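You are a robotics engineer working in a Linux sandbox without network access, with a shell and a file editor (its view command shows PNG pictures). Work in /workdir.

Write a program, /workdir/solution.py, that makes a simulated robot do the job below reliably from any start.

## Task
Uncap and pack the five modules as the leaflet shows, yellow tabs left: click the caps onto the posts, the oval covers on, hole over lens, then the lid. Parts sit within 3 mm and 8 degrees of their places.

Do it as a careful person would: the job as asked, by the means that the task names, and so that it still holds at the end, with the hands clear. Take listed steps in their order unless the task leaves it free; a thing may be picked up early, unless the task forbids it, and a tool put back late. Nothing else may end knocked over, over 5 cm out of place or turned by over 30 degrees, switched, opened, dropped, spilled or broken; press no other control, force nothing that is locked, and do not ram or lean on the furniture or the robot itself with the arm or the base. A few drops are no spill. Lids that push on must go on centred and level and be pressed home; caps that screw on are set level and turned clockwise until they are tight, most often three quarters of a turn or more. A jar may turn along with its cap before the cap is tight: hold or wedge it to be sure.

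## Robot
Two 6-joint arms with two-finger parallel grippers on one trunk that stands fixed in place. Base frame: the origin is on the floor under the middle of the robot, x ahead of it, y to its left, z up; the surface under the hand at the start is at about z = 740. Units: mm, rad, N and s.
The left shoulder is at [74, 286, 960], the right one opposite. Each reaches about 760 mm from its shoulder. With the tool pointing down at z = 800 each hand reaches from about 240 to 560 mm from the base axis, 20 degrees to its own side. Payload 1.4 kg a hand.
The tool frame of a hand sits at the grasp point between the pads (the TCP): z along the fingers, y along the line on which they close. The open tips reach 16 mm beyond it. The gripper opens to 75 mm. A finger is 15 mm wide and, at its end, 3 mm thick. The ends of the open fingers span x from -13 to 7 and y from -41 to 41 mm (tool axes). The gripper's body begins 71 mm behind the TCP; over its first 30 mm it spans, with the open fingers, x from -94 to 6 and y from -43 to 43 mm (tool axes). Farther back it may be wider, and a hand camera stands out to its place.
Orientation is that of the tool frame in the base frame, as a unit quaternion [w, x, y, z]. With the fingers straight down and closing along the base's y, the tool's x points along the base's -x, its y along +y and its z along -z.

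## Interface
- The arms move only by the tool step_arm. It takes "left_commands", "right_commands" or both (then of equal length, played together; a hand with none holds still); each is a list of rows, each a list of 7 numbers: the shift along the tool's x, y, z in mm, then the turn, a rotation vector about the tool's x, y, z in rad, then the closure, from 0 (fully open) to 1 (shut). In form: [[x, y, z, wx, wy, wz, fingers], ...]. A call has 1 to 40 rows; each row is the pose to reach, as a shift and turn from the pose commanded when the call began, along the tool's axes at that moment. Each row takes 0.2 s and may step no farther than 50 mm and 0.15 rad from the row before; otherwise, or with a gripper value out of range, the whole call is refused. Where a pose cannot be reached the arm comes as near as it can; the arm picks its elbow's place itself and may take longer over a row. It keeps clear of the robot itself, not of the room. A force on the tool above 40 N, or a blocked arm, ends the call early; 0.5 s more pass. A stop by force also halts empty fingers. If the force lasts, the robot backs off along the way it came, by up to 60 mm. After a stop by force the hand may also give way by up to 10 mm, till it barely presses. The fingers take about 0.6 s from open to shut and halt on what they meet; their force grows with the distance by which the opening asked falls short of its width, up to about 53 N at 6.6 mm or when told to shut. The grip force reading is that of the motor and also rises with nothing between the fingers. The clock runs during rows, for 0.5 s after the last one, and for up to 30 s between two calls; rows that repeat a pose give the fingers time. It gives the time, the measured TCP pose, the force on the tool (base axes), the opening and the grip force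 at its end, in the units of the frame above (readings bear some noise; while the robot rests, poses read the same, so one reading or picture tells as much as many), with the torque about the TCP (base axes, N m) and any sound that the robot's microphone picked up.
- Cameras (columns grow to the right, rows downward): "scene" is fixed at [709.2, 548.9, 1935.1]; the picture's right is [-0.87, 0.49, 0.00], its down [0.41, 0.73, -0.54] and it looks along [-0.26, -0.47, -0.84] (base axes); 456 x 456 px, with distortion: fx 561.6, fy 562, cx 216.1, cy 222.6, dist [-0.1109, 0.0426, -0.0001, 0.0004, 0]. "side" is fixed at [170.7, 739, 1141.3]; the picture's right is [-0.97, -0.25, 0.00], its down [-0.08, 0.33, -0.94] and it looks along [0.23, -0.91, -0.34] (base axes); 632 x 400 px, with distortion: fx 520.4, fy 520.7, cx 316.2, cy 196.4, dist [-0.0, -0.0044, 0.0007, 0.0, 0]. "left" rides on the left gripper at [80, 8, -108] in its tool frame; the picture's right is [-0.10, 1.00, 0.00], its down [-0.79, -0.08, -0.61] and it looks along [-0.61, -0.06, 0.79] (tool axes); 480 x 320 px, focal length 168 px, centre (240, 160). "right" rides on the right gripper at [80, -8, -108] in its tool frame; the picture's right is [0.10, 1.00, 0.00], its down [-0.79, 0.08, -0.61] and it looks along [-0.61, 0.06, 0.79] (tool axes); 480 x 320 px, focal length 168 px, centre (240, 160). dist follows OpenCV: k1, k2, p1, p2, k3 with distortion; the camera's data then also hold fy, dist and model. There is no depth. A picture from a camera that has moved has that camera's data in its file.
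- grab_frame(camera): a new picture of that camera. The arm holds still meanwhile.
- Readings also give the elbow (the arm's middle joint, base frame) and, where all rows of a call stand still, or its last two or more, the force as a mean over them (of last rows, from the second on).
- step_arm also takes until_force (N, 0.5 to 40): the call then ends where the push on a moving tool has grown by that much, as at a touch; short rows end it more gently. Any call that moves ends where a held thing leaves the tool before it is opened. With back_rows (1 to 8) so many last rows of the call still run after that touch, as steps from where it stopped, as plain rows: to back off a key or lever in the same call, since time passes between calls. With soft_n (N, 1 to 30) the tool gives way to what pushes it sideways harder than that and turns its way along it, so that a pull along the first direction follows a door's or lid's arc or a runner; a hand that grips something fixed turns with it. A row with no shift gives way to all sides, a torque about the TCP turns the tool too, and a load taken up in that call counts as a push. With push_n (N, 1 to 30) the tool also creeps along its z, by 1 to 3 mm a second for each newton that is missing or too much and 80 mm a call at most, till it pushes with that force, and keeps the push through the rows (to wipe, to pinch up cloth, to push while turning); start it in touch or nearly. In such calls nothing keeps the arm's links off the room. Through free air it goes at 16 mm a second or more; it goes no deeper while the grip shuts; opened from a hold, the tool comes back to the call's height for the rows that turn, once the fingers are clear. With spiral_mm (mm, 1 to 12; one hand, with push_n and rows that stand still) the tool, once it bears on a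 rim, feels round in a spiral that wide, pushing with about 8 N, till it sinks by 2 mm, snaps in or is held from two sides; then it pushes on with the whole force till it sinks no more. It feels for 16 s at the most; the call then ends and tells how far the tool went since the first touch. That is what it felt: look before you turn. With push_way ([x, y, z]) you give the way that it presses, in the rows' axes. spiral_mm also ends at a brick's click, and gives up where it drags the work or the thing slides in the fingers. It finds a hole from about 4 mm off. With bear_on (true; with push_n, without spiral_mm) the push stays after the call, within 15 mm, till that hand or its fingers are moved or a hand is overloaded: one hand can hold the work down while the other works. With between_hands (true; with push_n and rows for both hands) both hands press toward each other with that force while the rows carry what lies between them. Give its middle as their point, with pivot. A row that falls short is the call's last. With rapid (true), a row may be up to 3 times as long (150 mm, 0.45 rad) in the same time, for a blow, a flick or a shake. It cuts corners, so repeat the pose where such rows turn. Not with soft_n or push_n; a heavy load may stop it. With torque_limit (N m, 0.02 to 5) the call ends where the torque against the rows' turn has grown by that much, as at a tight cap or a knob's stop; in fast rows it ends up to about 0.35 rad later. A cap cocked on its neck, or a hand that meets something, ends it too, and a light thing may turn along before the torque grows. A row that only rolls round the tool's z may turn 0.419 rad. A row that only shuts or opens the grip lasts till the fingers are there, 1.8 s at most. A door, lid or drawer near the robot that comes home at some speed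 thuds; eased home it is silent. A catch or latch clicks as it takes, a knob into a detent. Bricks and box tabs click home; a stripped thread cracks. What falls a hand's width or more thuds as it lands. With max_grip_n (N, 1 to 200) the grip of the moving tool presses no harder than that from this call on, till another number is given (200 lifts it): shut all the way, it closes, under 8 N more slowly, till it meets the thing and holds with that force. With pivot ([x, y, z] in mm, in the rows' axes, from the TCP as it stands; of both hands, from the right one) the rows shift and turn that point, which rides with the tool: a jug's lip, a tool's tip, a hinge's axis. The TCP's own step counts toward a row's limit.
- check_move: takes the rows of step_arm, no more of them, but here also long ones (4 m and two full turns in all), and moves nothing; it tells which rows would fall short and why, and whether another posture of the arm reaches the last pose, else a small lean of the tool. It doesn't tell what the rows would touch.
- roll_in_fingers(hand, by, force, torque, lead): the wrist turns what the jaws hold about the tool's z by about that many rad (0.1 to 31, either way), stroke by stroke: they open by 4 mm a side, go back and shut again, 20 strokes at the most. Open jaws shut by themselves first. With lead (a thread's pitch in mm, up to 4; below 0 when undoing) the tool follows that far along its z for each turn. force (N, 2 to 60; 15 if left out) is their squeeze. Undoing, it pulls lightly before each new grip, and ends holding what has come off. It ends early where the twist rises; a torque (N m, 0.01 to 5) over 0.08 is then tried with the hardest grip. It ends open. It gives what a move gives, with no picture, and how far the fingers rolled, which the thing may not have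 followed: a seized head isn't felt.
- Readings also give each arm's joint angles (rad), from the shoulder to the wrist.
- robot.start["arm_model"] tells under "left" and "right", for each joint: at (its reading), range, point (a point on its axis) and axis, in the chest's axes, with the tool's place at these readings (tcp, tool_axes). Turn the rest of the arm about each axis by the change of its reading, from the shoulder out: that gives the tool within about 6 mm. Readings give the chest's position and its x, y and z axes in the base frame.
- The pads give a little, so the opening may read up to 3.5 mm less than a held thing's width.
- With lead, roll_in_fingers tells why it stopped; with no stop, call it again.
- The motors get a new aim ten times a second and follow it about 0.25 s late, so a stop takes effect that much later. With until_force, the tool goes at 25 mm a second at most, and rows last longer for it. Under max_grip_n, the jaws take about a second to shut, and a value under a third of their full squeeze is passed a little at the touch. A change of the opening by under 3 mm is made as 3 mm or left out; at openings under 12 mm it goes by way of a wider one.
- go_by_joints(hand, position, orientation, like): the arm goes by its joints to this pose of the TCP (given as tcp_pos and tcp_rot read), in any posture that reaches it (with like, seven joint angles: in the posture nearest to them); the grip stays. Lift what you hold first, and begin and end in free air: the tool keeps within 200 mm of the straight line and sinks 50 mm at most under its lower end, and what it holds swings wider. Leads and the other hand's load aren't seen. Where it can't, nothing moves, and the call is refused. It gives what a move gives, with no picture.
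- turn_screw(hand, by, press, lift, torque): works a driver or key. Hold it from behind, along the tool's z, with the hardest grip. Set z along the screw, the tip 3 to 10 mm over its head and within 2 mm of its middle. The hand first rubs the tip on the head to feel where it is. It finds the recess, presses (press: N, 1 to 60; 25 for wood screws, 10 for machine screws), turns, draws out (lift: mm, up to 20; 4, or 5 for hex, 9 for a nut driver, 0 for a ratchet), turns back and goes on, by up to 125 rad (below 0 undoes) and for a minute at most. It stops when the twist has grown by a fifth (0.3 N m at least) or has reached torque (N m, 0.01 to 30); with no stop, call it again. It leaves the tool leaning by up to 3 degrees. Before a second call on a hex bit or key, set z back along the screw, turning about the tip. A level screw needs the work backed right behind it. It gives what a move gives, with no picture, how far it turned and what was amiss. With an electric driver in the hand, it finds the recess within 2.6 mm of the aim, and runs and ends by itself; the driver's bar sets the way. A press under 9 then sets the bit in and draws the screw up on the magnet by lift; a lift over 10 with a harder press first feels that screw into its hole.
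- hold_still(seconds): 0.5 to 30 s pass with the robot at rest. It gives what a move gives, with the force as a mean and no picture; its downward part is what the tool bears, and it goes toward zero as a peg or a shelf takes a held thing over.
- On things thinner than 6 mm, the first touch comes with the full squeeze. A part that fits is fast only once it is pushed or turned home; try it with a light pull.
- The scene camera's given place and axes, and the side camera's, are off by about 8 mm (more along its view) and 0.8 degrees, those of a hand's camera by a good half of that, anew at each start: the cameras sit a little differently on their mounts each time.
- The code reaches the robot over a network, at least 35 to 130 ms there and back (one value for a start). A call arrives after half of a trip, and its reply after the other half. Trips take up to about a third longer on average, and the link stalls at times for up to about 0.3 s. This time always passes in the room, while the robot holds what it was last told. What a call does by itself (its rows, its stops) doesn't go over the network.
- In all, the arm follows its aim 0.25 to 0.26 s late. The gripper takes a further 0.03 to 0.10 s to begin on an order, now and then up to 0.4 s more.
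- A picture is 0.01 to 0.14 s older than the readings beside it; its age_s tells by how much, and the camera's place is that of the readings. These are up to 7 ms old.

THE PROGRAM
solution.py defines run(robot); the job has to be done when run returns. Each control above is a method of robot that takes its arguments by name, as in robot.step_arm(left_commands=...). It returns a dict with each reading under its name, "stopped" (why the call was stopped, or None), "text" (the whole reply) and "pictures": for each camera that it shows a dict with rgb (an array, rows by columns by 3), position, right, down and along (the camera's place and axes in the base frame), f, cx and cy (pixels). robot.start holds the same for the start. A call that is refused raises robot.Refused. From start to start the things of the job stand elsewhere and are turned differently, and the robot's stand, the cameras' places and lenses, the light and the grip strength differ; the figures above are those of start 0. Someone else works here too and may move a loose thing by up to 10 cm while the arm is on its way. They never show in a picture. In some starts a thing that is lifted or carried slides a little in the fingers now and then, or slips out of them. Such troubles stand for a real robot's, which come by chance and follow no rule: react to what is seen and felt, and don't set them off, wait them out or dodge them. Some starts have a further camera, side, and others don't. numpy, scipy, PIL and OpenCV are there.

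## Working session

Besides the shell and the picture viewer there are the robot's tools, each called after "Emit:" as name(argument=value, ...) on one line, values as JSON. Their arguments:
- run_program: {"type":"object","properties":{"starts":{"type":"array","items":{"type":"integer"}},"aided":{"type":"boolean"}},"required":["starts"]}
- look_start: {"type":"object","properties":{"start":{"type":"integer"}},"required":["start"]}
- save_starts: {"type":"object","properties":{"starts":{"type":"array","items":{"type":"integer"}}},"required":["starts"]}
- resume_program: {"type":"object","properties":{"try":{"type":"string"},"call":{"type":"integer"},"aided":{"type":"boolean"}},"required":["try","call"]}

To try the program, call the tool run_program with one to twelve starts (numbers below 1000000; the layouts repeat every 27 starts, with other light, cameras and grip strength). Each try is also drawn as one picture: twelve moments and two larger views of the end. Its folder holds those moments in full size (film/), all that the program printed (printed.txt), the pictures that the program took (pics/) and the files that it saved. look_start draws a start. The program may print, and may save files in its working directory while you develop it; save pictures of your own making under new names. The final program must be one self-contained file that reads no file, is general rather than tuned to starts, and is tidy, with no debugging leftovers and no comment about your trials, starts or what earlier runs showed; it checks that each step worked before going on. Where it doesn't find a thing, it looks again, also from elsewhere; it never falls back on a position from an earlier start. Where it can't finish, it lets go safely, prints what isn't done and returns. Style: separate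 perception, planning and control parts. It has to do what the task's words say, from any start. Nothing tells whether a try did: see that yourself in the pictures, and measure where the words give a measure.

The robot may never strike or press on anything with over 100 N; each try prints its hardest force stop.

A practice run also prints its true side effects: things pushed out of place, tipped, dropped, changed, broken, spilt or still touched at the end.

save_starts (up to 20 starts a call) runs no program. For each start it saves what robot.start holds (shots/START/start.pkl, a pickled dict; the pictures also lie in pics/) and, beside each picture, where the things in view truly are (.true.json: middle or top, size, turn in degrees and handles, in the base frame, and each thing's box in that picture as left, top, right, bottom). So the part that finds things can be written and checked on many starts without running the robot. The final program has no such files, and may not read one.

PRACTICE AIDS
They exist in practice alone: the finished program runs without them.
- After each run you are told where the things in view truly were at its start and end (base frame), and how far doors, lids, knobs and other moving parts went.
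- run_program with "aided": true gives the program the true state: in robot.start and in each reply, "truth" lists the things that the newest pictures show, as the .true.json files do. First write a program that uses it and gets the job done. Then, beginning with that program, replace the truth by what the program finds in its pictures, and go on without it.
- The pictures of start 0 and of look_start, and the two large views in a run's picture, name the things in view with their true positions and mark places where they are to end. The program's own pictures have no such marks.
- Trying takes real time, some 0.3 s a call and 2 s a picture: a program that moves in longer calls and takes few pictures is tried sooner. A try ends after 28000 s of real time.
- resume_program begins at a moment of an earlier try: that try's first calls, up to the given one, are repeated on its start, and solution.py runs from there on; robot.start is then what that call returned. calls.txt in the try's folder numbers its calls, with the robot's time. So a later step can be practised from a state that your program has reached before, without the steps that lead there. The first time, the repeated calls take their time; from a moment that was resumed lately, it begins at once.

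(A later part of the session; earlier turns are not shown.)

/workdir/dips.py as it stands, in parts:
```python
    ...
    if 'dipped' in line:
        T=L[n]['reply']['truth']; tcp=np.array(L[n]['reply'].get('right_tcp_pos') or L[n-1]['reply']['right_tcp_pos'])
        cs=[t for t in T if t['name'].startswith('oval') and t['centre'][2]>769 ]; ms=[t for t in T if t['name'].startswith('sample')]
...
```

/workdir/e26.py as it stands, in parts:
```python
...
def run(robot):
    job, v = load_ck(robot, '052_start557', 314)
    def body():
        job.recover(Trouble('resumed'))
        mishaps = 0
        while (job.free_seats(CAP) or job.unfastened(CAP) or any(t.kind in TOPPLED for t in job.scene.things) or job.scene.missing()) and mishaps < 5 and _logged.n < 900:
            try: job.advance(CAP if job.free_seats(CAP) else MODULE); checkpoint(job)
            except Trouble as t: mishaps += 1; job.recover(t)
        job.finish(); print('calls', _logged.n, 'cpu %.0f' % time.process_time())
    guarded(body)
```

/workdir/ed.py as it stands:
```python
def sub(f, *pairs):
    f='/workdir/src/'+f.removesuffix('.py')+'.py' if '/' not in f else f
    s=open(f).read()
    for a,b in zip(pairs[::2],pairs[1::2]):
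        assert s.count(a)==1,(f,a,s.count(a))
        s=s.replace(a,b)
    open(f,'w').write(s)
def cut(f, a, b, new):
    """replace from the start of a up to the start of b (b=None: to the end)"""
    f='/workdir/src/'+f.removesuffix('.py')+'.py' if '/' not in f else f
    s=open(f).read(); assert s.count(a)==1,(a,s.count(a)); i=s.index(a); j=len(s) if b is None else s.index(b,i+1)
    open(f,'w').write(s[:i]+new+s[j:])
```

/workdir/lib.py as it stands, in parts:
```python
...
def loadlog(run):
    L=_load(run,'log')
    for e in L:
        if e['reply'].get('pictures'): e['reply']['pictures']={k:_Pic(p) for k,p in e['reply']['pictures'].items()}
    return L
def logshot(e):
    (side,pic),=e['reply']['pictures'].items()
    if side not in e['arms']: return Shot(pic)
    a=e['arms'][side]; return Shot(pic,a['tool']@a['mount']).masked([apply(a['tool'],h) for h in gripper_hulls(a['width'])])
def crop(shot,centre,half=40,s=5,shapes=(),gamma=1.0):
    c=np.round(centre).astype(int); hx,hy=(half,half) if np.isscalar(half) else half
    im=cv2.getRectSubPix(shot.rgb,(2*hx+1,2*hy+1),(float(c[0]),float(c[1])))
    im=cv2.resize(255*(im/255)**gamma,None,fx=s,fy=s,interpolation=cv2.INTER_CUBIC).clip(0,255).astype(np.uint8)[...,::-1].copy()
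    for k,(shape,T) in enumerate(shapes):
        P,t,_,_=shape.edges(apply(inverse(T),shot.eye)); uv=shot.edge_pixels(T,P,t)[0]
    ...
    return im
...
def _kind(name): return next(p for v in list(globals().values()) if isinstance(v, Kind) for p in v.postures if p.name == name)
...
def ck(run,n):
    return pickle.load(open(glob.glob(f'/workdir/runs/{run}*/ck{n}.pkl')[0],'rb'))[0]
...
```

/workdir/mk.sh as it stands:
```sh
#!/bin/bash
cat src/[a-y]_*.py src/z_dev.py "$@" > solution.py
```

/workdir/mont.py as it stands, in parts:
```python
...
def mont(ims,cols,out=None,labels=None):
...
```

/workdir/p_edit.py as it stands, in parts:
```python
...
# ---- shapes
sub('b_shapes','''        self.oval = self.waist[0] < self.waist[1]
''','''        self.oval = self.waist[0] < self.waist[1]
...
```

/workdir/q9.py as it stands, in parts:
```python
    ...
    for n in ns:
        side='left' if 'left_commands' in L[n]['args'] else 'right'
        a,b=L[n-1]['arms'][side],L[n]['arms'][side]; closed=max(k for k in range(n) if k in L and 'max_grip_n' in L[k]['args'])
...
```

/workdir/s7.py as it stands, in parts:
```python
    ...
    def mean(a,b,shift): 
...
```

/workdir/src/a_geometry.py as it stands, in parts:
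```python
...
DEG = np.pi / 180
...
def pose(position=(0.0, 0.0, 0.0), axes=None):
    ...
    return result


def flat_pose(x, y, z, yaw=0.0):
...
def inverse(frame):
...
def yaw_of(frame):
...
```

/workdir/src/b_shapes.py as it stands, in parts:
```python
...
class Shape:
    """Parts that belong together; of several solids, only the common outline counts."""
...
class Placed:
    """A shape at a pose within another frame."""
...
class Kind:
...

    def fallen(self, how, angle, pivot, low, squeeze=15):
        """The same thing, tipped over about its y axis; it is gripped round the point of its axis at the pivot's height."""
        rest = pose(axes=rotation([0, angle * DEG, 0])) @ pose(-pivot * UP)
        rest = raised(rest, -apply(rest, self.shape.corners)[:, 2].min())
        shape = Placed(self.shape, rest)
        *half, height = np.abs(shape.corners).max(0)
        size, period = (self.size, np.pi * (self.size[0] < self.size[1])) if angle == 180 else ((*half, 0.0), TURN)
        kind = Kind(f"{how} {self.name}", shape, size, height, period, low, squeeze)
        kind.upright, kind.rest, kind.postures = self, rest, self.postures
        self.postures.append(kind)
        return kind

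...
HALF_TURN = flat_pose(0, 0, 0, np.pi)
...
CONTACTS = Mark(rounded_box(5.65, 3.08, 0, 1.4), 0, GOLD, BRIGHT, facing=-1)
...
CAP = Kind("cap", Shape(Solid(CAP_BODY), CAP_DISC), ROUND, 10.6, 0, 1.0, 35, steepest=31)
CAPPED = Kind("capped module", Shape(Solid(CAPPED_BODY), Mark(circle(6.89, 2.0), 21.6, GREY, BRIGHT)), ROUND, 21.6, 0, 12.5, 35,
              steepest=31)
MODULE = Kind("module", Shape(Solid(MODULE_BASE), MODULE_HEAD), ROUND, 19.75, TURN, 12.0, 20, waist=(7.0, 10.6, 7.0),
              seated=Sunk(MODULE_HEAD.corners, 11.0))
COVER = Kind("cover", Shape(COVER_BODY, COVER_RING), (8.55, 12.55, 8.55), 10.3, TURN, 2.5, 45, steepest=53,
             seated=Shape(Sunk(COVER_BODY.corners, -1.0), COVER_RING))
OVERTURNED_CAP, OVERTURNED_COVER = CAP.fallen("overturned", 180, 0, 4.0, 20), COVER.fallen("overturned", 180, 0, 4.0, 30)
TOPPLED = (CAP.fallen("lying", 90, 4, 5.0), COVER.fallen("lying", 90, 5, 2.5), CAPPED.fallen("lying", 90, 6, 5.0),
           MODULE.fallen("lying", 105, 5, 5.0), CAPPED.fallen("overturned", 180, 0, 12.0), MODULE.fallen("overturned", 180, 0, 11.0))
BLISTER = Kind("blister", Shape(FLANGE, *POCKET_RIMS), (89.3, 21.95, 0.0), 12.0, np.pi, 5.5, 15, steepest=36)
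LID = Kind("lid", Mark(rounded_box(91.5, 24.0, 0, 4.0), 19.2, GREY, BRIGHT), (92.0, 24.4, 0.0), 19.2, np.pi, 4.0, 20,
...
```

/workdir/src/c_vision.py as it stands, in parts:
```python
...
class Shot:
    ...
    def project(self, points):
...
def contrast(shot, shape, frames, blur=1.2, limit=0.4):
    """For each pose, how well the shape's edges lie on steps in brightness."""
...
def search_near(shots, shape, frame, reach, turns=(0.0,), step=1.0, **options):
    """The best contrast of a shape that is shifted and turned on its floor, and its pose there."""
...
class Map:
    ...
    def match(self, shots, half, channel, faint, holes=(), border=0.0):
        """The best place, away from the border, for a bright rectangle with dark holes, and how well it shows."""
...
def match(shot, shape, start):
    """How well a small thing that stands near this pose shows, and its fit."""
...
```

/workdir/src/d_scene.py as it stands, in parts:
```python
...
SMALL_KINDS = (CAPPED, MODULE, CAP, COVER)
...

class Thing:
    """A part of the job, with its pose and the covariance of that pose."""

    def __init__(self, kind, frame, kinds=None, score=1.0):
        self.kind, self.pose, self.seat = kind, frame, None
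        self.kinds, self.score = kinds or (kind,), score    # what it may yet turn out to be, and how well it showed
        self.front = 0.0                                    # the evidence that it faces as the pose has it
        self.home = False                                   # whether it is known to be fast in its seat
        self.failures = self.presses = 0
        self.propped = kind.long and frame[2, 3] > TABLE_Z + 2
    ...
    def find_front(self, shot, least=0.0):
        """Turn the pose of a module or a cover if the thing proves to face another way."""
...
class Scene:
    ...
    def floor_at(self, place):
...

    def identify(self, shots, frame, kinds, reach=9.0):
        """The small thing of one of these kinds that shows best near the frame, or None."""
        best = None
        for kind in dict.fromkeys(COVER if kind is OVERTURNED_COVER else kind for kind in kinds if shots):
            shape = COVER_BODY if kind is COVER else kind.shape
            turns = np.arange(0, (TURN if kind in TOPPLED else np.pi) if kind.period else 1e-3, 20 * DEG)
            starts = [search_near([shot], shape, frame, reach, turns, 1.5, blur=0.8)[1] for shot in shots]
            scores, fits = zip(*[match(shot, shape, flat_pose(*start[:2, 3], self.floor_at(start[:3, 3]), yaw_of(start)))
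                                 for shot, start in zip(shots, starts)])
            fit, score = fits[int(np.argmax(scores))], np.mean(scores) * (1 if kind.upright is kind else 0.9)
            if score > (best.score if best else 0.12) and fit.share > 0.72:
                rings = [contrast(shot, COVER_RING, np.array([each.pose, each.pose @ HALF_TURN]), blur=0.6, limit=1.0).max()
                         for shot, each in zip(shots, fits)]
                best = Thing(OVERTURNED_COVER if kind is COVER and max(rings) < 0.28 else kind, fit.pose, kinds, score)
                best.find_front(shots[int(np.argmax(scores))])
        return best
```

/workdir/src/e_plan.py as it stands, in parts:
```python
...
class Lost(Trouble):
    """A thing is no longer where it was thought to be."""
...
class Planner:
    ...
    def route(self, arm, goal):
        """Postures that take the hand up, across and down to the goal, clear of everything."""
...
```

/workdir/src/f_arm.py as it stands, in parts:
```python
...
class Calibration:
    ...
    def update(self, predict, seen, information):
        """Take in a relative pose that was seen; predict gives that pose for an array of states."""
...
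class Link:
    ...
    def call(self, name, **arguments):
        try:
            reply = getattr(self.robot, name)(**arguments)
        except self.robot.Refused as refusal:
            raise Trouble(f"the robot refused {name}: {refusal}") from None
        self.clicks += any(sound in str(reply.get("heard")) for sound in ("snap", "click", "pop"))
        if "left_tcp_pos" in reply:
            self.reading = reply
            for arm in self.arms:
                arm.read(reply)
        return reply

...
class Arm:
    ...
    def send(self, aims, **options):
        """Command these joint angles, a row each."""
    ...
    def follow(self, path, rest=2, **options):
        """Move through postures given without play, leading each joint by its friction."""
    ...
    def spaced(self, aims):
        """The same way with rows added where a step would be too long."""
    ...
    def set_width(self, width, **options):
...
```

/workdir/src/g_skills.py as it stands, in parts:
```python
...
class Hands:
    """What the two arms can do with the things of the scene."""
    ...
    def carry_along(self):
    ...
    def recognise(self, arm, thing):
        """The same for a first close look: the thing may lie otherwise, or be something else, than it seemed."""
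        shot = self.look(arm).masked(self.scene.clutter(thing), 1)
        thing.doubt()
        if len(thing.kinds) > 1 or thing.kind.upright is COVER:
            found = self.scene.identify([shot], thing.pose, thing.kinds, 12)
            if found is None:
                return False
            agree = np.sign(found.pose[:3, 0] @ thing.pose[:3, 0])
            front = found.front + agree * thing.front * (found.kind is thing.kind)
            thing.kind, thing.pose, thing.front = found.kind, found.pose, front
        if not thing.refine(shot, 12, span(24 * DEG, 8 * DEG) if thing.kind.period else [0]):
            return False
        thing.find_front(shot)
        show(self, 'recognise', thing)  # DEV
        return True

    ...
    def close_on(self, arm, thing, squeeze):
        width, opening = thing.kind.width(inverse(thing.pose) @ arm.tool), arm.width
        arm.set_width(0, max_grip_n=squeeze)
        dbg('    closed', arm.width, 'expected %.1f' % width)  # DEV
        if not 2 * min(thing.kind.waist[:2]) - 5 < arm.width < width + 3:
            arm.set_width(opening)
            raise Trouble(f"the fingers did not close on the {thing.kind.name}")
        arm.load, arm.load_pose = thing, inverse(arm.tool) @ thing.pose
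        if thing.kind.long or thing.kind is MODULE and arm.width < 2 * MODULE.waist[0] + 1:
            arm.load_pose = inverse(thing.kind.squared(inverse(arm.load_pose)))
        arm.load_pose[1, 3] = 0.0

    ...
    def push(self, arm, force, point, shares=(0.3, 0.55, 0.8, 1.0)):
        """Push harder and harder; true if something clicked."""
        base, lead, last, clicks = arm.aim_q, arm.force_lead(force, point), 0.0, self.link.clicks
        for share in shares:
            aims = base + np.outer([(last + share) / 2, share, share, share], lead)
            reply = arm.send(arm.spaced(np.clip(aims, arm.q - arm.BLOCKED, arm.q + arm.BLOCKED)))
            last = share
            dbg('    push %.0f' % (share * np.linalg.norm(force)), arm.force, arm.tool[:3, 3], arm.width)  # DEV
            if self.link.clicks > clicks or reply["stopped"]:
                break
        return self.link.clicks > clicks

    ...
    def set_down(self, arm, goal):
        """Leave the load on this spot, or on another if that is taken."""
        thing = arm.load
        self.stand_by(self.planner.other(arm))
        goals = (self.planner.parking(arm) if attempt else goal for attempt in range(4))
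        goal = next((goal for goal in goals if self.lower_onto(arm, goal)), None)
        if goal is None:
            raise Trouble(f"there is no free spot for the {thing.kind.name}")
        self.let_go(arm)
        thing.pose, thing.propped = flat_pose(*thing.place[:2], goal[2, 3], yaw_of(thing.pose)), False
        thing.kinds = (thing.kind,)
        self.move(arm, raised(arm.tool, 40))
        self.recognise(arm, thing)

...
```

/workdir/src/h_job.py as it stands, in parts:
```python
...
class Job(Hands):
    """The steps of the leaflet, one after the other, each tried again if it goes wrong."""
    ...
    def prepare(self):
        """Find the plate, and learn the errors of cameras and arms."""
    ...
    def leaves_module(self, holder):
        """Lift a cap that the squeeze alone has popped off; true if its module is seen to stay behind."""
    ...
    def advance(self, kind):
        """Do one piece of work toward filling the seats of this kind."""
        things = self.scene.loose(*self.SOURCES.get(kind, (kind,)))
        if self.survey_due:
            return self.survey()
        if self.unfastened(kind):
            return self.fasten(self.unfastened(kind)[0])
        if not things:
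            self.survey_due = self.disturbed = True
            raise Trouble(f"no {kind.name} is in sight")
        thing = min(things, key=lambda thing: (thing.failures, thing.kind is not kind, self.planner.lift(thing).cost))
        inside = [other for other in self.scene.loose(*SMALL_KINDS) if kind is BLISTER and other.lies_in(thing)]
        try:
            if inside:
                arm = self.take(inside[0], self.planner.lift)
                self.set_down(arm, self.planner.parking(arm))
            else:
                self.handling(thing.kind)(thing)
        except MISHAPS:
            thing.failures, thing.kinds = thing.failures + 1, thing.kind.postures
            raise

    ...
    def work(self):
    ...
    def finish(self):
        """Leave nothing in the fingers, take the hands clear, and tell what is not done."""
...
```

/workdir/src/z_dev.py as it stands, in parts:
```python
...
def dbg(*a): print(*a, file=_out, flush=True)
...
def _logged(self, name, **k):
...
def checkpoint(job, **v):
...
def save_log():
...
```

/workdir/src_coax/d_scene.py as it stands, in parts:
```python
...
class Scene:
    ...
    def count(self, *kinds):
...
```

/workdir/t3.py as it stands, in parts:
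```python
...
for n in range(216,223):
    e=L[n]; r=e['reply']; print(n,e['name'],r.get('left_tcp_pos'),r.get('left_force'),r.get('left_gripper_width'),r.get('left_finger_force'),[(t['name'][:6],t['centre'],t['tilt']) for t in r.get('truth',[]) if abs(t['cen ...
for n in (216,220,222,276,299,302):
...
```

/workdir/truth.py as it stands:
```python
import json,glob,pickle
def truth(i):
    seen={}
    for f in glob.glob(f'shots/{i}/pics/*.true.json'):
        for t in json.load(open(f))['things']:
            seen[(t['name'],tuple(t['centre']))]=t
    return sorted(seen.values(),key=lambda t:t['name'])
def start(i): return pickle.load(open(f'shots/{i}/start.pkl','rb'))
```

```bash
cd /workdir && grep -n "clicks" src/*.py | grep -v z_dev | cut -c1-170; python - <<'E'
from lib import *
L=loadlog('052_start557')
for e in L[222:226]: print(e['n'], repr(e['reply'].get('heard')), e['reply']['right_tcp_pos'] if 'right_tcp_pos' in e['reply'] else '', e['reply'].get('left_tcp_pos'), e['reply'].get('left_force'), [np.round(r,2).tolist() for r in e['args'].get('left_commands',[])])
E
```

```text
src/f_arm.py:72:        self.clicks = 0
src/f_arm.py:79:        self.clicks += any(sound in str(reply.get("heard")) for sound in ("snap", "click", "pop"))
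src/g_skills.py:286:        base, lead, last, clicks = arm.aim_q, arm.force_lead(force, point), 0.0, self.link.clicks
src/g_skills.py:292:            if self.link.clicks > clicks or reply["stopped"]:
src/g_skills.py:294:        return self.link.clicks > clicks
src/g_skills.py:386:        thing, seating, clicks = arm.load, SEATINGS[arm.load.kind], self.link.clicks
src/g_skills.py:397:            if self.link.clicks > clicks:
src/g_skills.py:407:        """Take the load the rest of the way; true if it clicks or is seen to be down."""
src/g_skills.py:408:        thing, force, clicks = arm.load, SEATINGS[arm.load.kind].push, self.link.clicks
src/g_skills.py:410:        if self.link.clicks == clicks:
src/g_skills.py:416:            if self.link.clicks == clicks:
src/g_skills.py:418:        dbg('    DOWN', thing.kind.name, (pose_step(inverse(goal) @ thing.pose) / [1, 1, 1, DEG, DEG, DEG]).round(1), '%.1f' % (thing.footing - goal[2
src/g_skills.py:419:        return self.link.clicks > clicks or thing.footing < goal[2, 3] + 0.55 * SEATINGS[thing.kind].entry
src/g_skills.py:464:        arm, clicks, point = plan.arm, self.link.clicks, apply(top, thing.kind.height * UP)
src/g_skills.py:473:        if self.link.clicks == clicks:
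src/g_skills.py:477:        return self.link.clicks > clicks
src/h_job.py:131:        thing, kind, clicks = arm.load, arm.load.kind, self.link.clicks
src/h_job.py:136:        if kind is COVER and self.link.clicks > clicks:
src/h_job.py:139:        thing.pose, thing.seat, thing.home = self.scene.seat_pose(kind, seat), seat, self.link.clicks > clicks
src/h_job.py:141:        thing.home = self.link.clicks > clicks
src/h_job.py:158:        """Press a thing that lies in its seat until it clicks; if it will not, it has to be put in anew."""
src/h_job.py:172:        clicks = self.link.clicks
src/h_job.py:175:        if self.link.clicks > clicks and self.leaves_module(holder):
223 None [322.7, -449.9, 900.6] [417.7, 117.7, 775.1] [-2.3, 2.0, 24.2] [[0.11, -1.88, 5.09, 0.01, -0.0, -0.0, 1.0], [0.26, -3.8, 10.16, 0.02, -0.0, -0.0, 1.0], [0.26, -3.8, 10.16, 0.02, -0.0, -0.0, 1.0], [0.26, -3.8, 10.16, 0.02, -0.0, -0.0, 1.0]]
224 'snap' [322.8, -449.9, 900.7] [417.6, 117.8, 775.0] [-0.1, 1.2, 26.8] [[0.21, -1.87, 5.08, 0.01, -0.0, -0.0, 1.0], [-0.81, -2.72, 7.01, 0.01, -0.01, -0.0, 1.0], [-0.81, -2.72, 7.01, 0.01, -0.01, -0.0, 1.0], [-0.81, -2.72, 7.01, 0.01, -0.01, -0.0, 1.0]]
225 'pop' [322.8, -450.0, 900.8] [419.1, 118.7, 778.5] [0.3, -0.4, 5.1] [[-1.56, 10.77, -35.28, -0.06, 0.0, 0.0, 1.0], [-0.88, 19.42, -71.43, -0.12, 0.01, 0.0, 1.0], [-0.88, 19.42, -71.43, -0.12, 0.01, 0.0, 1.0]]
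226 None  None None []
```

```bash
cd /workdir && python - <<'E'
from ed import *
sub('f_arm', "        self.clicks = 0\n", "        self.clicks = 0     # how often something was heard to snap on, less how often to pop off\n",
 """        self.clicks += any(sound in str(reply.get("heard")) for sound in ("snap", "click", "pop"))
""", """        heard = str(reply.get("heard"))
        self.clicks += heard.count("snap") + heard.count("click") - heard.count("pop")
""")
sub('g_skills', """            if self.link.clicks > clicks or reply["stopped"]:
                break
        return self.link.clicks > clicks

    def relax(self, arm):
        arm.send(arm.spaced([arm.q] * 2))
""", """            if self.link.clicks != clicks or reply["stopped"]:
                break
        return self.link.clicks != clicks

    def relax(self, arm):
        \"\"\"Ease off a push, slowly at the end: an arm that springs back would pull at its load.\"\"\"
        arm.send(arm.spaced(arm.q + np.outer(np.linspace(0.9, 0, 9) ** 2, arm.aim_q - arm.q)))
""", '"""Push harder and harder; true if something clicked."""', '"""Push harder and harder; true if something snapped on or popped off."""',
"        thing.kinds = (thing.kind,)\n", "",
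"        arm.load, arm.load_pose = thing, inverse(arm.tool) @ thing.pose\n", "        arm.load, arm.load_pose, thing.kinds = thing, inverse(arm.tool) @ thing.pose, (thing.kind,)\n")
sub('h_job', "        if self.link.clicks > clicks and self.leaves_module(holder):", "        if self.link.clicks < clicks and self.leaves_module(holder):",
"thing.failures, thing.kinds = thing.failures + 1, thing.kind.postures", "thing.failures, thing.kinds = thing.failures + 1, lookalikes(thing.kind)")
sub('d_scene', """class Thing:
""", """def lookalikes(kind):
    \"\"\"What a thing that was taken for this kind may be after a mishap.\"\"\"
    family = (CAPPED, MODULE, CAP) if kind.upright in (CAPPED, MODULE, CAP) else (kind,)
    return [posture for member in family for posture in member.postures]


class Thing:
""")
E
cat > u8.py <<'E'
from lib import *
import sys, time, collections
# confusion of identify on close looks of upright things
ALL=[p for k in SMALL_KINDS for p in k.postures]
conf=collections.Counter(); t0=time.time()
for run in sys.argv[1:]:
    L={e['n']:e for e in loadlog(run)}
    job=ck(run, max(int(p.split('ck')[-1][:-4]) for p in glob.glob(f'runs/{run}/ck*.pkl') if int(p.split('ck')[-1][:-4])<100))
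    lines=[l for l in open(f'runs/{run}/dev.txt') if ' recognise ' in l]
    for l in lines[::2]:
        n=int(l.split()[0]); name=l.split('recognise ')[1].split(' [')[0]
        if name in('lid','blister'): continue
        kind=_kind(name) if 0 else next(p for p in ALL if p.name==name)
        place=np.array([float(x) for x in l.split('[')[1].split(']')[0].split()])
        shot=logshot(L[n]); frame=flat_pose(*place[:2],job.scene.floor_at(place))
        res=[]
        for k in lookalikes(kind):
            f=job.scene.identify([shot],frame,[k],6); res.append((f.score if f else 0,f.kind.name if f else k.name))
        res.sort(reverse=True); conf[name,res[0][1]]+=1
        if res[0][1]!=name or res[1][0]>0.85*res[0][0] and res[1][1]!=name: print(run,n,name,[(round(float(a),2),b) for a,b in res[:3]])
print(conf,time.time()-t0)
E
timeout 550 python u8.py 052_start555 052_start558 052_start561
```

```text
052_start558 113 capped module [(0.27, 'capped module'), (0.26, 'overturned module'), (0.23, 'overturned capped module')]
052_start558 322 cap [(0.0, 'overturned module'), (0.0, 'overturned capped module'), (0.0, 'overturned cap')]
052_start558 370 cap [(0.21, 'cap'), (0.21, 'overturned cap'), (0.0, 'overturned module')]
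052_start558 542 cap [(0.14, 'overturned cap'), (0.14, 'cap'), (0.0, 'overturned module')]
052_start561 220 capped module [(0.38, 'capped module'), (0.36, 'overturned capped module'), (0.32, 'overturned module')]
052_start561 300 cap [(0.25, 'cap'), (0.22, 'overturned cap'), (0.0, 'overturned module')]
052_start561 339 capped module [(0.49, 'overturned capped module'), (0.36, 'capped module'), (0.36, 'overturned module')]
052_start561 434 capped module [(0.41, 'overturned capped module'), (0.26, 'overturned module'), (0.25, 'capped module')]
052_start561 440 capped module [(0.38, 'overturned capped module'), (0.31, 'capped module'), (0.27, 'lying capped module')]
052_start561 534 capped module [(0.5, 'overturned capped module'), (0.41, 'capped module'), (0.25, 'lying capped module')]
052_start561 540 capped module [(0.35, 'capped module'), (0.34, 'overturned capped module'), (0.27, 'lying capped module')]
052_start561 610 module [(0.3, 'module'), (0.3, 'overturned module'), (0.0, 'overturned capped module')]
Counter({('module', 'module'): 18, ('cover', 'cover'): 16, ('cap', 'cap'): 6, ('capped module', 'overturned capped module'): 4, ('capped module', 'capped module'): 3, ('cap', 'overturned module'): 1, ('cap', 'overturned cap'): 1}) 12.433665752410889
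```

```bash
cd /workdir && cat > u9.py <<'E'
from lib import *
import sys
ims=[];labs=[]
for run in ['052_start558','052_start561','052_start555','052_start559']:
    L={e['n']:e for e in loadlog(run)}
    job=ck(run, max(int(p.split('ck')[-1][:-4]) for p in glob.glob(f'runs/{run}/ck*.pkl') if int(p.split('ck')[-1][:-4])<100))
    for l in [l for l in open(f'runs/{run}/dev.txt') if ' recognise cap [' in l or ' recognise capped' in l][::2][:7]:
        n=int(l.split()[0]); kind=CAP if 'cap [' in l else CAPPED
        place=np.array([float(x) for x in l.split('[')[1].split(']')[0].split()])
        shot=logshot(L[n]); frame=flat_pose(*place[:2],job.scene.floor_at(place))
        st=search_near([shot],kind.shape,frame,6,[0],1.5,blur=.8)[1]
        s,fit=match(shot,kind.shape,st)
        d=contrast(shot,kind.shape.parts[1],fit.pose[None],blur=.6,limit=1.0)[0]; b=contrast(shot,kind.shape.parts[0],fit.pose[None],blur=.6,limit=1.0)[0]
        ims.append(crop(shot,shot.project(place+[0,0,8]),28,4,[(kind.shape,fit.pose)],.7)); labs.append('%d %.2f d%.2f b%.2f'%(n,fit.share,d,b))
mont(ims,7,'v/a.png',labs)
E
python u9.py
```

```text
(no output)
```

View /workdir/v/a.png

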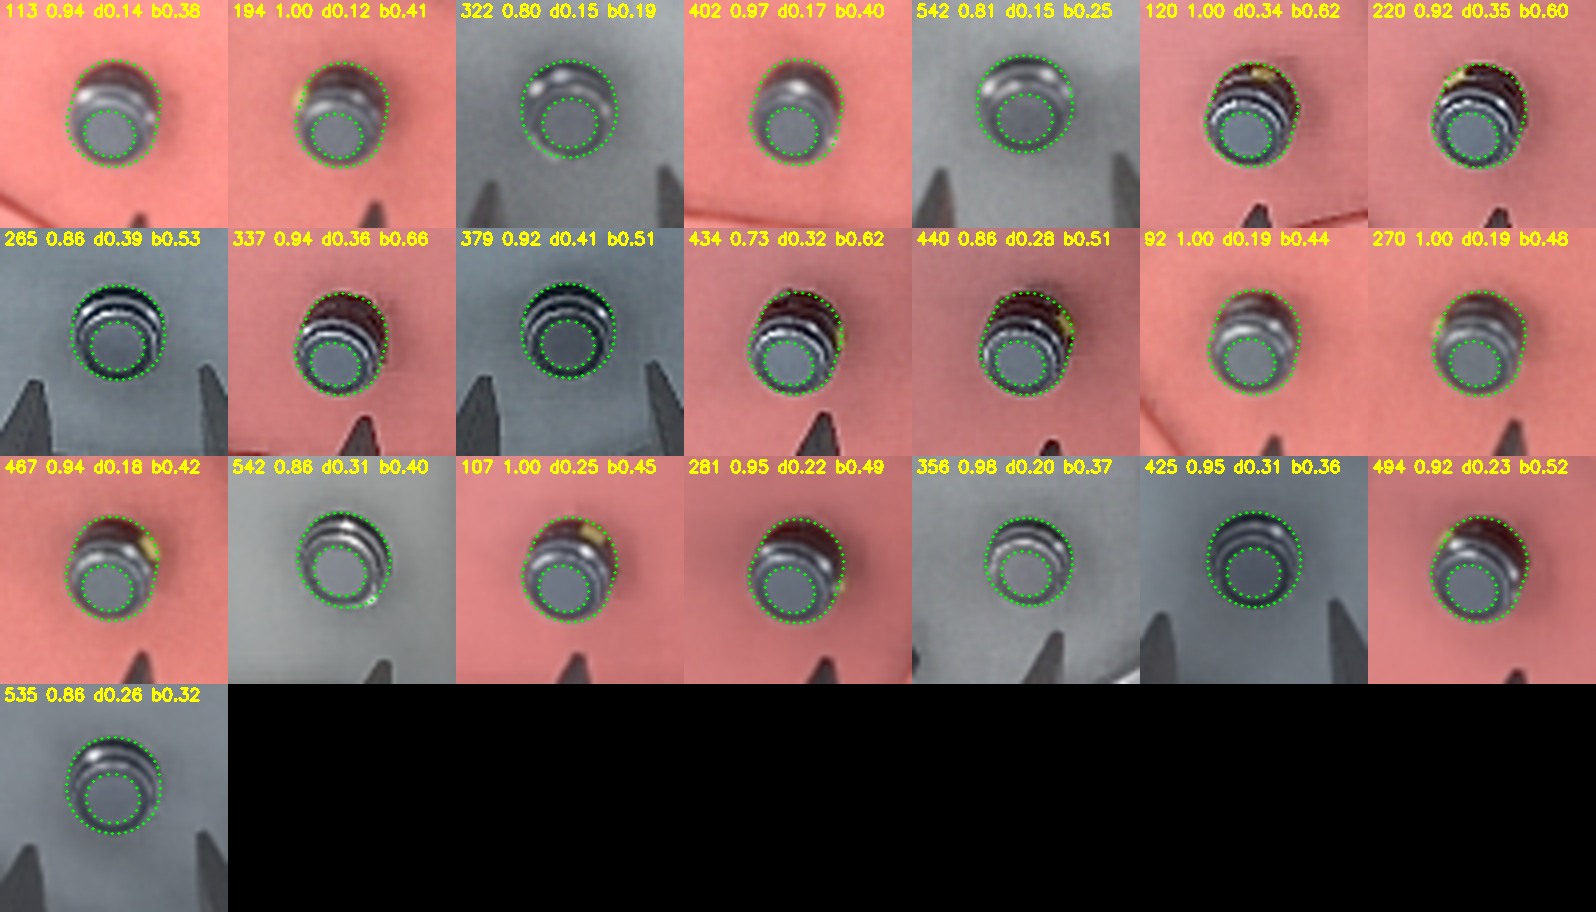

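```bash
cd /workdir && python - <<'E'
from ed import *
sub('b_shapes', "    def fallen(self, how, angle, pivot, low, squeeze=15):", "    def fallen(self, how, angle, pivot, low, squeeze=15, marks=()):",
"        shape = Placed(self.shape, rest)\n", "        shape = Placed(Shape(*self.shape.parts, *marks), rest)\n",
"(self.size, np.pi * (self.size[0] < self.size[1])) if angle == 180", "(self.size, np.pi * (self.oval or bool(marks))) if angle == 180",
"""CAPPED.fallen("overturned", 180, 0, 12.0), MODULE.fallen("overturned", 180, 0, 11.0))
""", """CAPPED.fallen("overturned", 180, 0, 12.0, marks=[CONTACTS]),
           MODULE.fallen("overturned", 180, 0, 11.0, marks=[CONTACTS]))
TWO_FACED = {CAP: (OVERTURNED_CAP, 0.06), COVER: (OVERTURNED_COVER, 0.28)}  # these are overturned if their mark is fainter
""")
cut('d_scene', "    def identify(self, shots", None, '''    def identify(self, shots, frame, kinds, reach=9.0):
        """The small thing of one of these kinds that shows best near the frame, or None."""
        best = None
        for kind in dict.fromkeys(kind if kind in TOPPLED else kind.upright for kind in kinds if shots):
            shape = kind.shape.parts[0] if kind in TWO_FACED else kind.shape
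            turns = np.arange(0, (kind.period if kind in TOPPLED else np.pi * bool(kind.period)) + 1e-3, 20 * DEG)
            starts = [search_near([shot], shape, frame, reach, turns, 1.5, blur=0.8)[1] for shot in shots]
            scores, fits = zip(*[match(shot, shape, flat_pose(*start[:2, 3], self.floor_at(start[:3, 3]), yaw_of(start)))
                                 for shot, start in zip(shots, starts)])
            fit, score = fits[int(np.argmax(scores))], np.mean(scores) * (1 if kind.upright is kind else 0.9)
            if score > (best.score if best else 0.12) and fit.share > 0.72:
                if kind in TWO_FACED:
                    marks = [contrast(shot, kind.shape.parts[1], np.array([each.pose, each.pose @ HALF_TURN]), 0.6, 1.0)
                             for shot, each in zip(shots, fits)]
                    kind = TWO_FACED[kind][0] if np.max(marks) < TWO_FACED[kind][1] else kind
                best = Thing(kind, fit.pose, kinds, score)
                best.find_front(shots[int(np.argmax(scores))])
        return best
''')
sub('g_skills', "        if len(thing.kinds) > 1 or thing.kind.upright is COVER:", "        if len(thing.kinds) > 1 or thing.kind.upright is COVER:")
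E
timeout 550 python u8.py 052_start555 052_start558 052_start561
cat > e27.py <<'E'
import traceback, os
def guarded(f):
    try: f()
    except Exception: dbg(traceback.format_exc()); print('EXC', traceback.format_exc()[-200:])
    finally: save_log()
DROPS = {}
_travel = Hands.travel
def _dropping(self, arm, goal, rest=3):
    name = arm.load and arm.load.kind.name
    if name in DROPS and DROPS[name] and arm.load.failures == 0 and np.linalg.norm((goal - arm.tool)[:2, 3]) > 60 and not all(a.load for a in self.arms):
        if DROPS[name].pop(0):
            path = self.planner.route(arm, goal)
            arm.follow(path[:int(len(path) * 0.55)], 0)
            arm.set_width(arm.width + 14); arm.set_width(0)
            self.carry_along(); dbg('DROP', name, _logged.n, arm.load.place)
            raise Lost(arm.load, 'was dropped') if setattr(arm, 'gone', arm.load) is None and 0 else _gone(arm)
    return _travel(self, arm, goal, rest)
def _gone(arm):
    thing, arm.load = arm.load, None
    return Lost(thing, 'was dropped')
Hands.travel = _dropping
_advance = Job.advance
def _limited(self, kind):
    if _logged.n > 2300: raise SystemExit
    return _advance(self, kind)
Job.advance = _limited
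def run(robot):
    job = Job(robot); start = int(os.getcwd().split('start')[-1].split('_')[0])
    if 1000 <= start < 2000: DROPS.update({'capped module': [1, 0, 1], 'cap': [0, 1, 0, 0, 1], 'module': [0, 0, 0, 1, 0, 0, 0, 0, 0, 0, 0, 0, 0, 0, 0, 1], 'cover': [1, 0, 0, 0, 1]})
    def body():
        job.prepare(); checkpoint(job)
        try: job.work()
        except SystemExit: pass
        job.finish(); print('calls', _logged.n, 'cpu %.0f' % time.process_time())
    guarded(body)
E
sed -i "s/raise Lost(arm.load, 'was dropped') if .*/raise _gone(arm)/" e27.py; ./mk.sh e27.py; python -c "import solution" ; rm -f log.pks fits.pks dev.txt
```

```text
052_start561 434 capped module [(0.25, 'capped module'), (0.23, 'lying capped module'), (0.21, 'lying cap')]
052_start561 440 capped module [(0.31, 'capped module'), (0.27, 'lying capped module'), (0.0, 'overturned module')]
Counter({('module', 'module'): 18, ('cover', 'cover'): 16, ('cap', 'cap'): 8, ('capped module', 'capped module'): 7}) 12.861206769943237
```

Emit:
run_program(starts=[1083,1085,1089,1097], aided=true)

```text
start 1083: the program ran to its end; ended at 4242 s after 2384 calls; force stops 0; side effects: none; picture: runs/054_start1083/film.png
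truly, at the start (base frame, mm): blister strip middle [239.0, -15.0, 746.0], turned 120.0 degrees; sample module middle [375.0, 360.0, 758.0], turned -58.0 degrees; sample module middle [365.0, 256.0, 758.0], turned -153.0 degrees; sample module middle [310.0, 311.0, 758.0], turned 17.0 degrees; sample module middle [253.0, 366.0, 758.0], turned -113.0 degrees; sample module middle [243.0, 260.0, 758.0], turned 67.0 degrees; round transport cap middle [375.0, 360.0, 765.0], turned -58.0 degrees; oval face cover middle [410.0, -260.0, 753.0], turned -169.0 degrees; round transport cap middle [365.0, 256.0, 765.0], turned -153.0 degrees; oval face cover middle [402.0, -346.0, 753.0], turned 55.0 degrees; round transport cap middle [310.0, 311.0, 765.0], turned 17.0 degrees; oval face cover middle [471.0, -319.0, 753.0], turned 167.0 degrees; round transport cap middle [253.0, 366.0, 765.0], turned -113.0 degrees; oval face cover middle [305.0, -333.0, 745.0], turned 123.0 degrees; round transport cap middle [243.0, 260.0, 765.0], turned 67.0 degrees; oval face cover middle [460.0, -477.0, 745.0], turned 21.0 degrees
truly, at the end (base frame, mm): blister strip middle [345.0, -20.0, 756.0], turned -90.0 degrees; sample module middle [344.0, -52.0, 761.0], turned -90.0 degrees; sample module middle [344.0, 49.0, 761.0], turned -90.0 degrees; sample module middle [344.0, 14.0, 761.0], turned -87.0 degrees; sample module middle [343.0, -88.0, 761.0], turned -93.0 degrees; sample module middle [345.0, -19.0, 761.0], turned -92.0 degrees; round transport cap middle [420.0, -65.0, 767.0], turned 77.0 degrees; oval face cover middle [344.0, 49.0, 768.0], turned -90.0 degrees; round transport cap middle [420.0, -110.0, 767.0], turned -172.0 degrees; oval face cover middle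 [344.0, 14.0, 768.0], turned -90.0 degrees; round transport cap middle [420.0, 25.0, 767.0], turned -72.0 degrees; oval face cover middle [471.0, -319.0, 753.0], turned 167.0 degrees; round transport cap middle [420.0, 70.0, 767.0], turned 120.0 degrees; oval face cover middle [343.0, -88.0, 768.0], turned -96.0 degrees; round transport cap middle [420.0, -20.0, 767.0], turned 19.0 degrees; oval face cover middle [344.0, -52.0, 768.0], turned -90.0 degrees
Not done: 1 covers on the modules, the lid on the blister
calls 2384 cpu 480

start 1085: the program ran to its end; ended at 3477 s after 1389 calls; force stops 0; side effects: none; picture: runs/054_start1085/film.png
truly, at the start (base frame, mm): blister strip middle [356.0, -287.0, 746.0], turned -90.0 degrees; sample module middle [416.0, 344.0, 758.0], turned -50.0 degrees; sample module middle [420.0, 239.0, 758.0], turned -145.0 degrees; sample module middle [358.0, 286.0, 758.0], turned 25.0 degrees; sample module middle [294.0, 333.0, 758.0], turned -105.0 degrees; sample module middle [299.0, 226.0, 758.0], turned 75.0 degrees; round transport cap middle [416.0, 344.0, 765.0], turned -50.0 degrees; oval face cover middle [544.0, -48.0, 745.0], turned 6.0 degrees; round transport cap middle [420.0, 239.0, 765.0], turned -145.0 degrees; oval face cover middle [432.0, -285.0, 753.0], turned -1.0 degrees; round transport cap middle [358.0, 286.0, 765.0], turned 25.0 degrees; oval face cover middle [610.0, -281.0, 745.0], turned 162.0 degrees; round transport cap middle [294.0, 333.0, 765.0], turned -105.0 degrees; oval face cover middle [582.0, -379.0, 745.0], turned -127.0 degrees; round transport cap middle [299.0, 226.0, 765.0], turned 75.0 degrees; oval face cover middle [427.0, -385.0, 753.0],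 turned -151.0 degrees
truly, at the end (base frame, mm): blister strip middle [394.0, -20.0, 756.0], turned -90.0 degrees; sample module middle [393.0, 47.0, 761.0], turned -90.0 degrees; sample module middle [426.0, 254.0, 761.0], turned -28.0 degrees; sample module middle [444.0, 118.0, 753.0], turned 9.0 degrees; sample module middle [309.0, 16.0, 752.0], turned -104.0 degrees; sample module middle [396.0, 15.0, 761.0], turned -90.0 degrees; round transport cap middle [470.0, 25.0, 767.0], turned 18.0 degrees; oval face cover middle [407.0, 126.0, 745.0], turned -106.0 degrees; round transport cap middle [423.0, 248.0, 761.0], turned -28.0 degrees; oval face cover middle [432.0, -285.0, 753.0], turned -1.0 degrees; round transport cap middle [446.0, 119.0, 760.0], turned 9.0 degrees; oval face cover middle [610.0, -281.0, 745.0], turned 162.0 degrees; round transport cap middle [470.0, 70.0, 767.0], turned -51.0 degrees; oval face cover middle [393.0, 47.0, 768.0], turned -90.0 degrees; round transport cap middle [470.0, -20.0, 768.0], turned 139.0 degrees; oval face cover middle [427.0, -385.0, 753.0], turned -151.0 degrees
EXC .py", line 2428, in take_aim
    kind, seating, mouth = arm.load.kind, SEATINGS[arm.load.kind], goal
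                           ^^^^^^^^^^^^^
AttributeError: 'NoneType' object has no attribute 'kind'

start 1089: the program ran to its end; ended at 3829 s after 1999 calls; force stops 3, the hardest at 40 N; side effects: none; picture: runs/054_start1089/film.png
truly, at the start (base frame, mm): blister strip middle [293.0, -50.0, 746.0], turned -15.0 degrees; sample module middle [413.0, 482.0, 758.0], turned -41.0 degrees; sample module middle [433.0, 379.0, 758.0], turned -136.0 degrees; sample module middle [365.0, 416.0, 758.0], turned 34.0 degrees; sample module middle [294.0, 452.0, 758.0], turned -96.0 degrees; sample module middle [315.0, 347.0, 758.0], turned 84.0 degrees; round transport cap middle [413.0, 482.0, 765.0], turned -41.0 degrees; oval face cover middle [563.0, -24.0, 745.0], turned -170.0 degrees; round transport cap middle [433.0, 379.0, 765.0], turned -136.0 degrees; oval face cover middle [430.0, -189.0, 753.0], turned -169.0 degrees; round transport cap middle [365.0, 416.0, 765.0], turned 34.0 degrees; oval face cover middle [477.0, -186.0, 753.0], turned 24.0 degrees; round transport cap middle [294.0, 452.0, 765.0], turned -96.0 degrees; oval face cover middle [601.0, -191.0, 745.0], turned -158.0 degrees; round transport cap middle [315.0, 347.0, 765.0], turned 84.0 degrees; oval face cover middle [652.0, -233.0, 745.0], turned -56.0 degrees
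truly, at the end (base frame, mm): blister strip middle [396.0, 79.0, 756.0], turned -90.0 degrees; sample module middle [394.0, 114.0, 761.0], turned -90.0 degrees; sample module middle [395.0, 46.0, 761.0], turned -90.0 degrees; sample module middle [394.0, 147.0, 761.0], turned -92.0 degrees; sample module middle [397.0, 12.0, 761.0], turned -91.0 degrees; sample module middle [395.0, 81.0, 761.0], turned -91.0 degrees; round transport cap middle [470.0, 80.0, 767.0], turned -1.0 degrees; oval face cover middle [395.0, 114.0, 768.0], turned -91.0 degrees; round transport cap middle [470.0, -10.0, 767.0], turned -140.0 degrees; oval face cover middle [397.0, 12.0, 768.0], turned -90.0 degrees; round transport cap middle [470.0, 170.0, 767.0], turned 10.0 degrees; oval face cover middle [394.0, 147.0, 768.0], turned -91.0 degrees; round transport cap middle [470.0, 125.0, 767.0], turned -165.0 degrees; oval face cover middle [395.0, 81.0, 768.0], turned -92.0 degrees; round transport cap middle [470.0, 35.0, 767.0], turned -45.0 degrees; oval face cover middle [395.0, 46.0, 768.0], turned -91.0 degrees
All five modules are packed.
calls 1999 cpu 675

start 1097: the program ran to its end; ended at 3468 s after 1652 calls; force stops 0; side effects: none; picture: runs/054_start1097/film.png
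truly, at the start (base frame, mm): blister strip middle [298.0, -242.0, 746.0], turned 85.0 degrees; sample module middle [426.0, 366.0, 758.0], turned -73.0 degrees; sample module middle [390.0, 267.0, 758.0], turned -168.0 degrees; sample module middle [350.0, 334.0, 758.0], turned 2.0 degrees; sample module middle [309.0, 401.0, 758.0], turned -128.0 degrees; sample module middle [273.0, 301.0, 758.0], turned 52.0 degrees; round transport cap middle [426.0, 366.0, 765.0], turned -73.0 degrees; oval face cover middle [429.0, -174.0, 745.0], turned 94.0 degrees; round transport cap middle [390.0, 267.0, 765.0], turned -168.0 degrees; oval face cover middle [440.0, -268.0, 753.0], turned -81.0 degrees; round transport cap middle [350.0, 334.0, 765.0], turned 2.0 degrees; oval face cover middle [593.0, -218.0, 745.0], turned -170.0 degrees; round transport cap middle [309.0, 401.0, 765.0], turned -128.0 degrees; oval face cover middle [520.0, -216.0, 745.0], turned -16.0 degrees; round transport cap middle [273.0, 301.0, 765.0], turned 52.0 degrees; oval face cover middle [430.0, -404.0, 753.0], turned 96.0 degrees
truly, at the end (base frame, mm): blister strip middle [344.0, 29.0, 756.0], turned 90.0 degrees; sample module middle [344.0, 30.0, 761.0], turned -91.0 degrees; sample module middle [343.0, 63.0, 761.0], turned -91.0 degrees; sample module middle [343.0, -4.0, 761.0], turned -90.0 degrees; sample module middle [343.0, -39.0, 761.0], turned -92.0 degrees; sample module middle [342.0, 196.0, 753.0], turned -122.0 degrees; round transport cap middle [420.0, 120.0, 767.0], turned 134.0 degrees; oval face cover middle [344.0, 30.0, 768.0], turned -90.0 degrees; round transport cap middle [420.0, -15.0, 767.0], turned 52.0 degrees; oval face cover middle [315.0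, -140.0, 745.0], turned -146.0 degrees; round transport cap middle [420.0, 75.0, 767.0], turned -104.0 degrees; oval face cover middle [343.0, 63.0, 768.0], turned -91.0 degrees; round transport cap middle [420.0, 30.0, 767.0], turned 93.0 degrees; oval face cover middle [343.0, -4.0, 768.0], turned -90.0 degrees; round transport cap middle [347.0, 192.0, 753.0], turned -122.0 degrees; oval face cover middle [343.0, -39.0, 768.0], turned -91.0 degrees
Not done: 1 caps on the posts, 1 modules in the pockets, 1 covers on the modules, the lid on the blister
calls 1652 cpu 609
```

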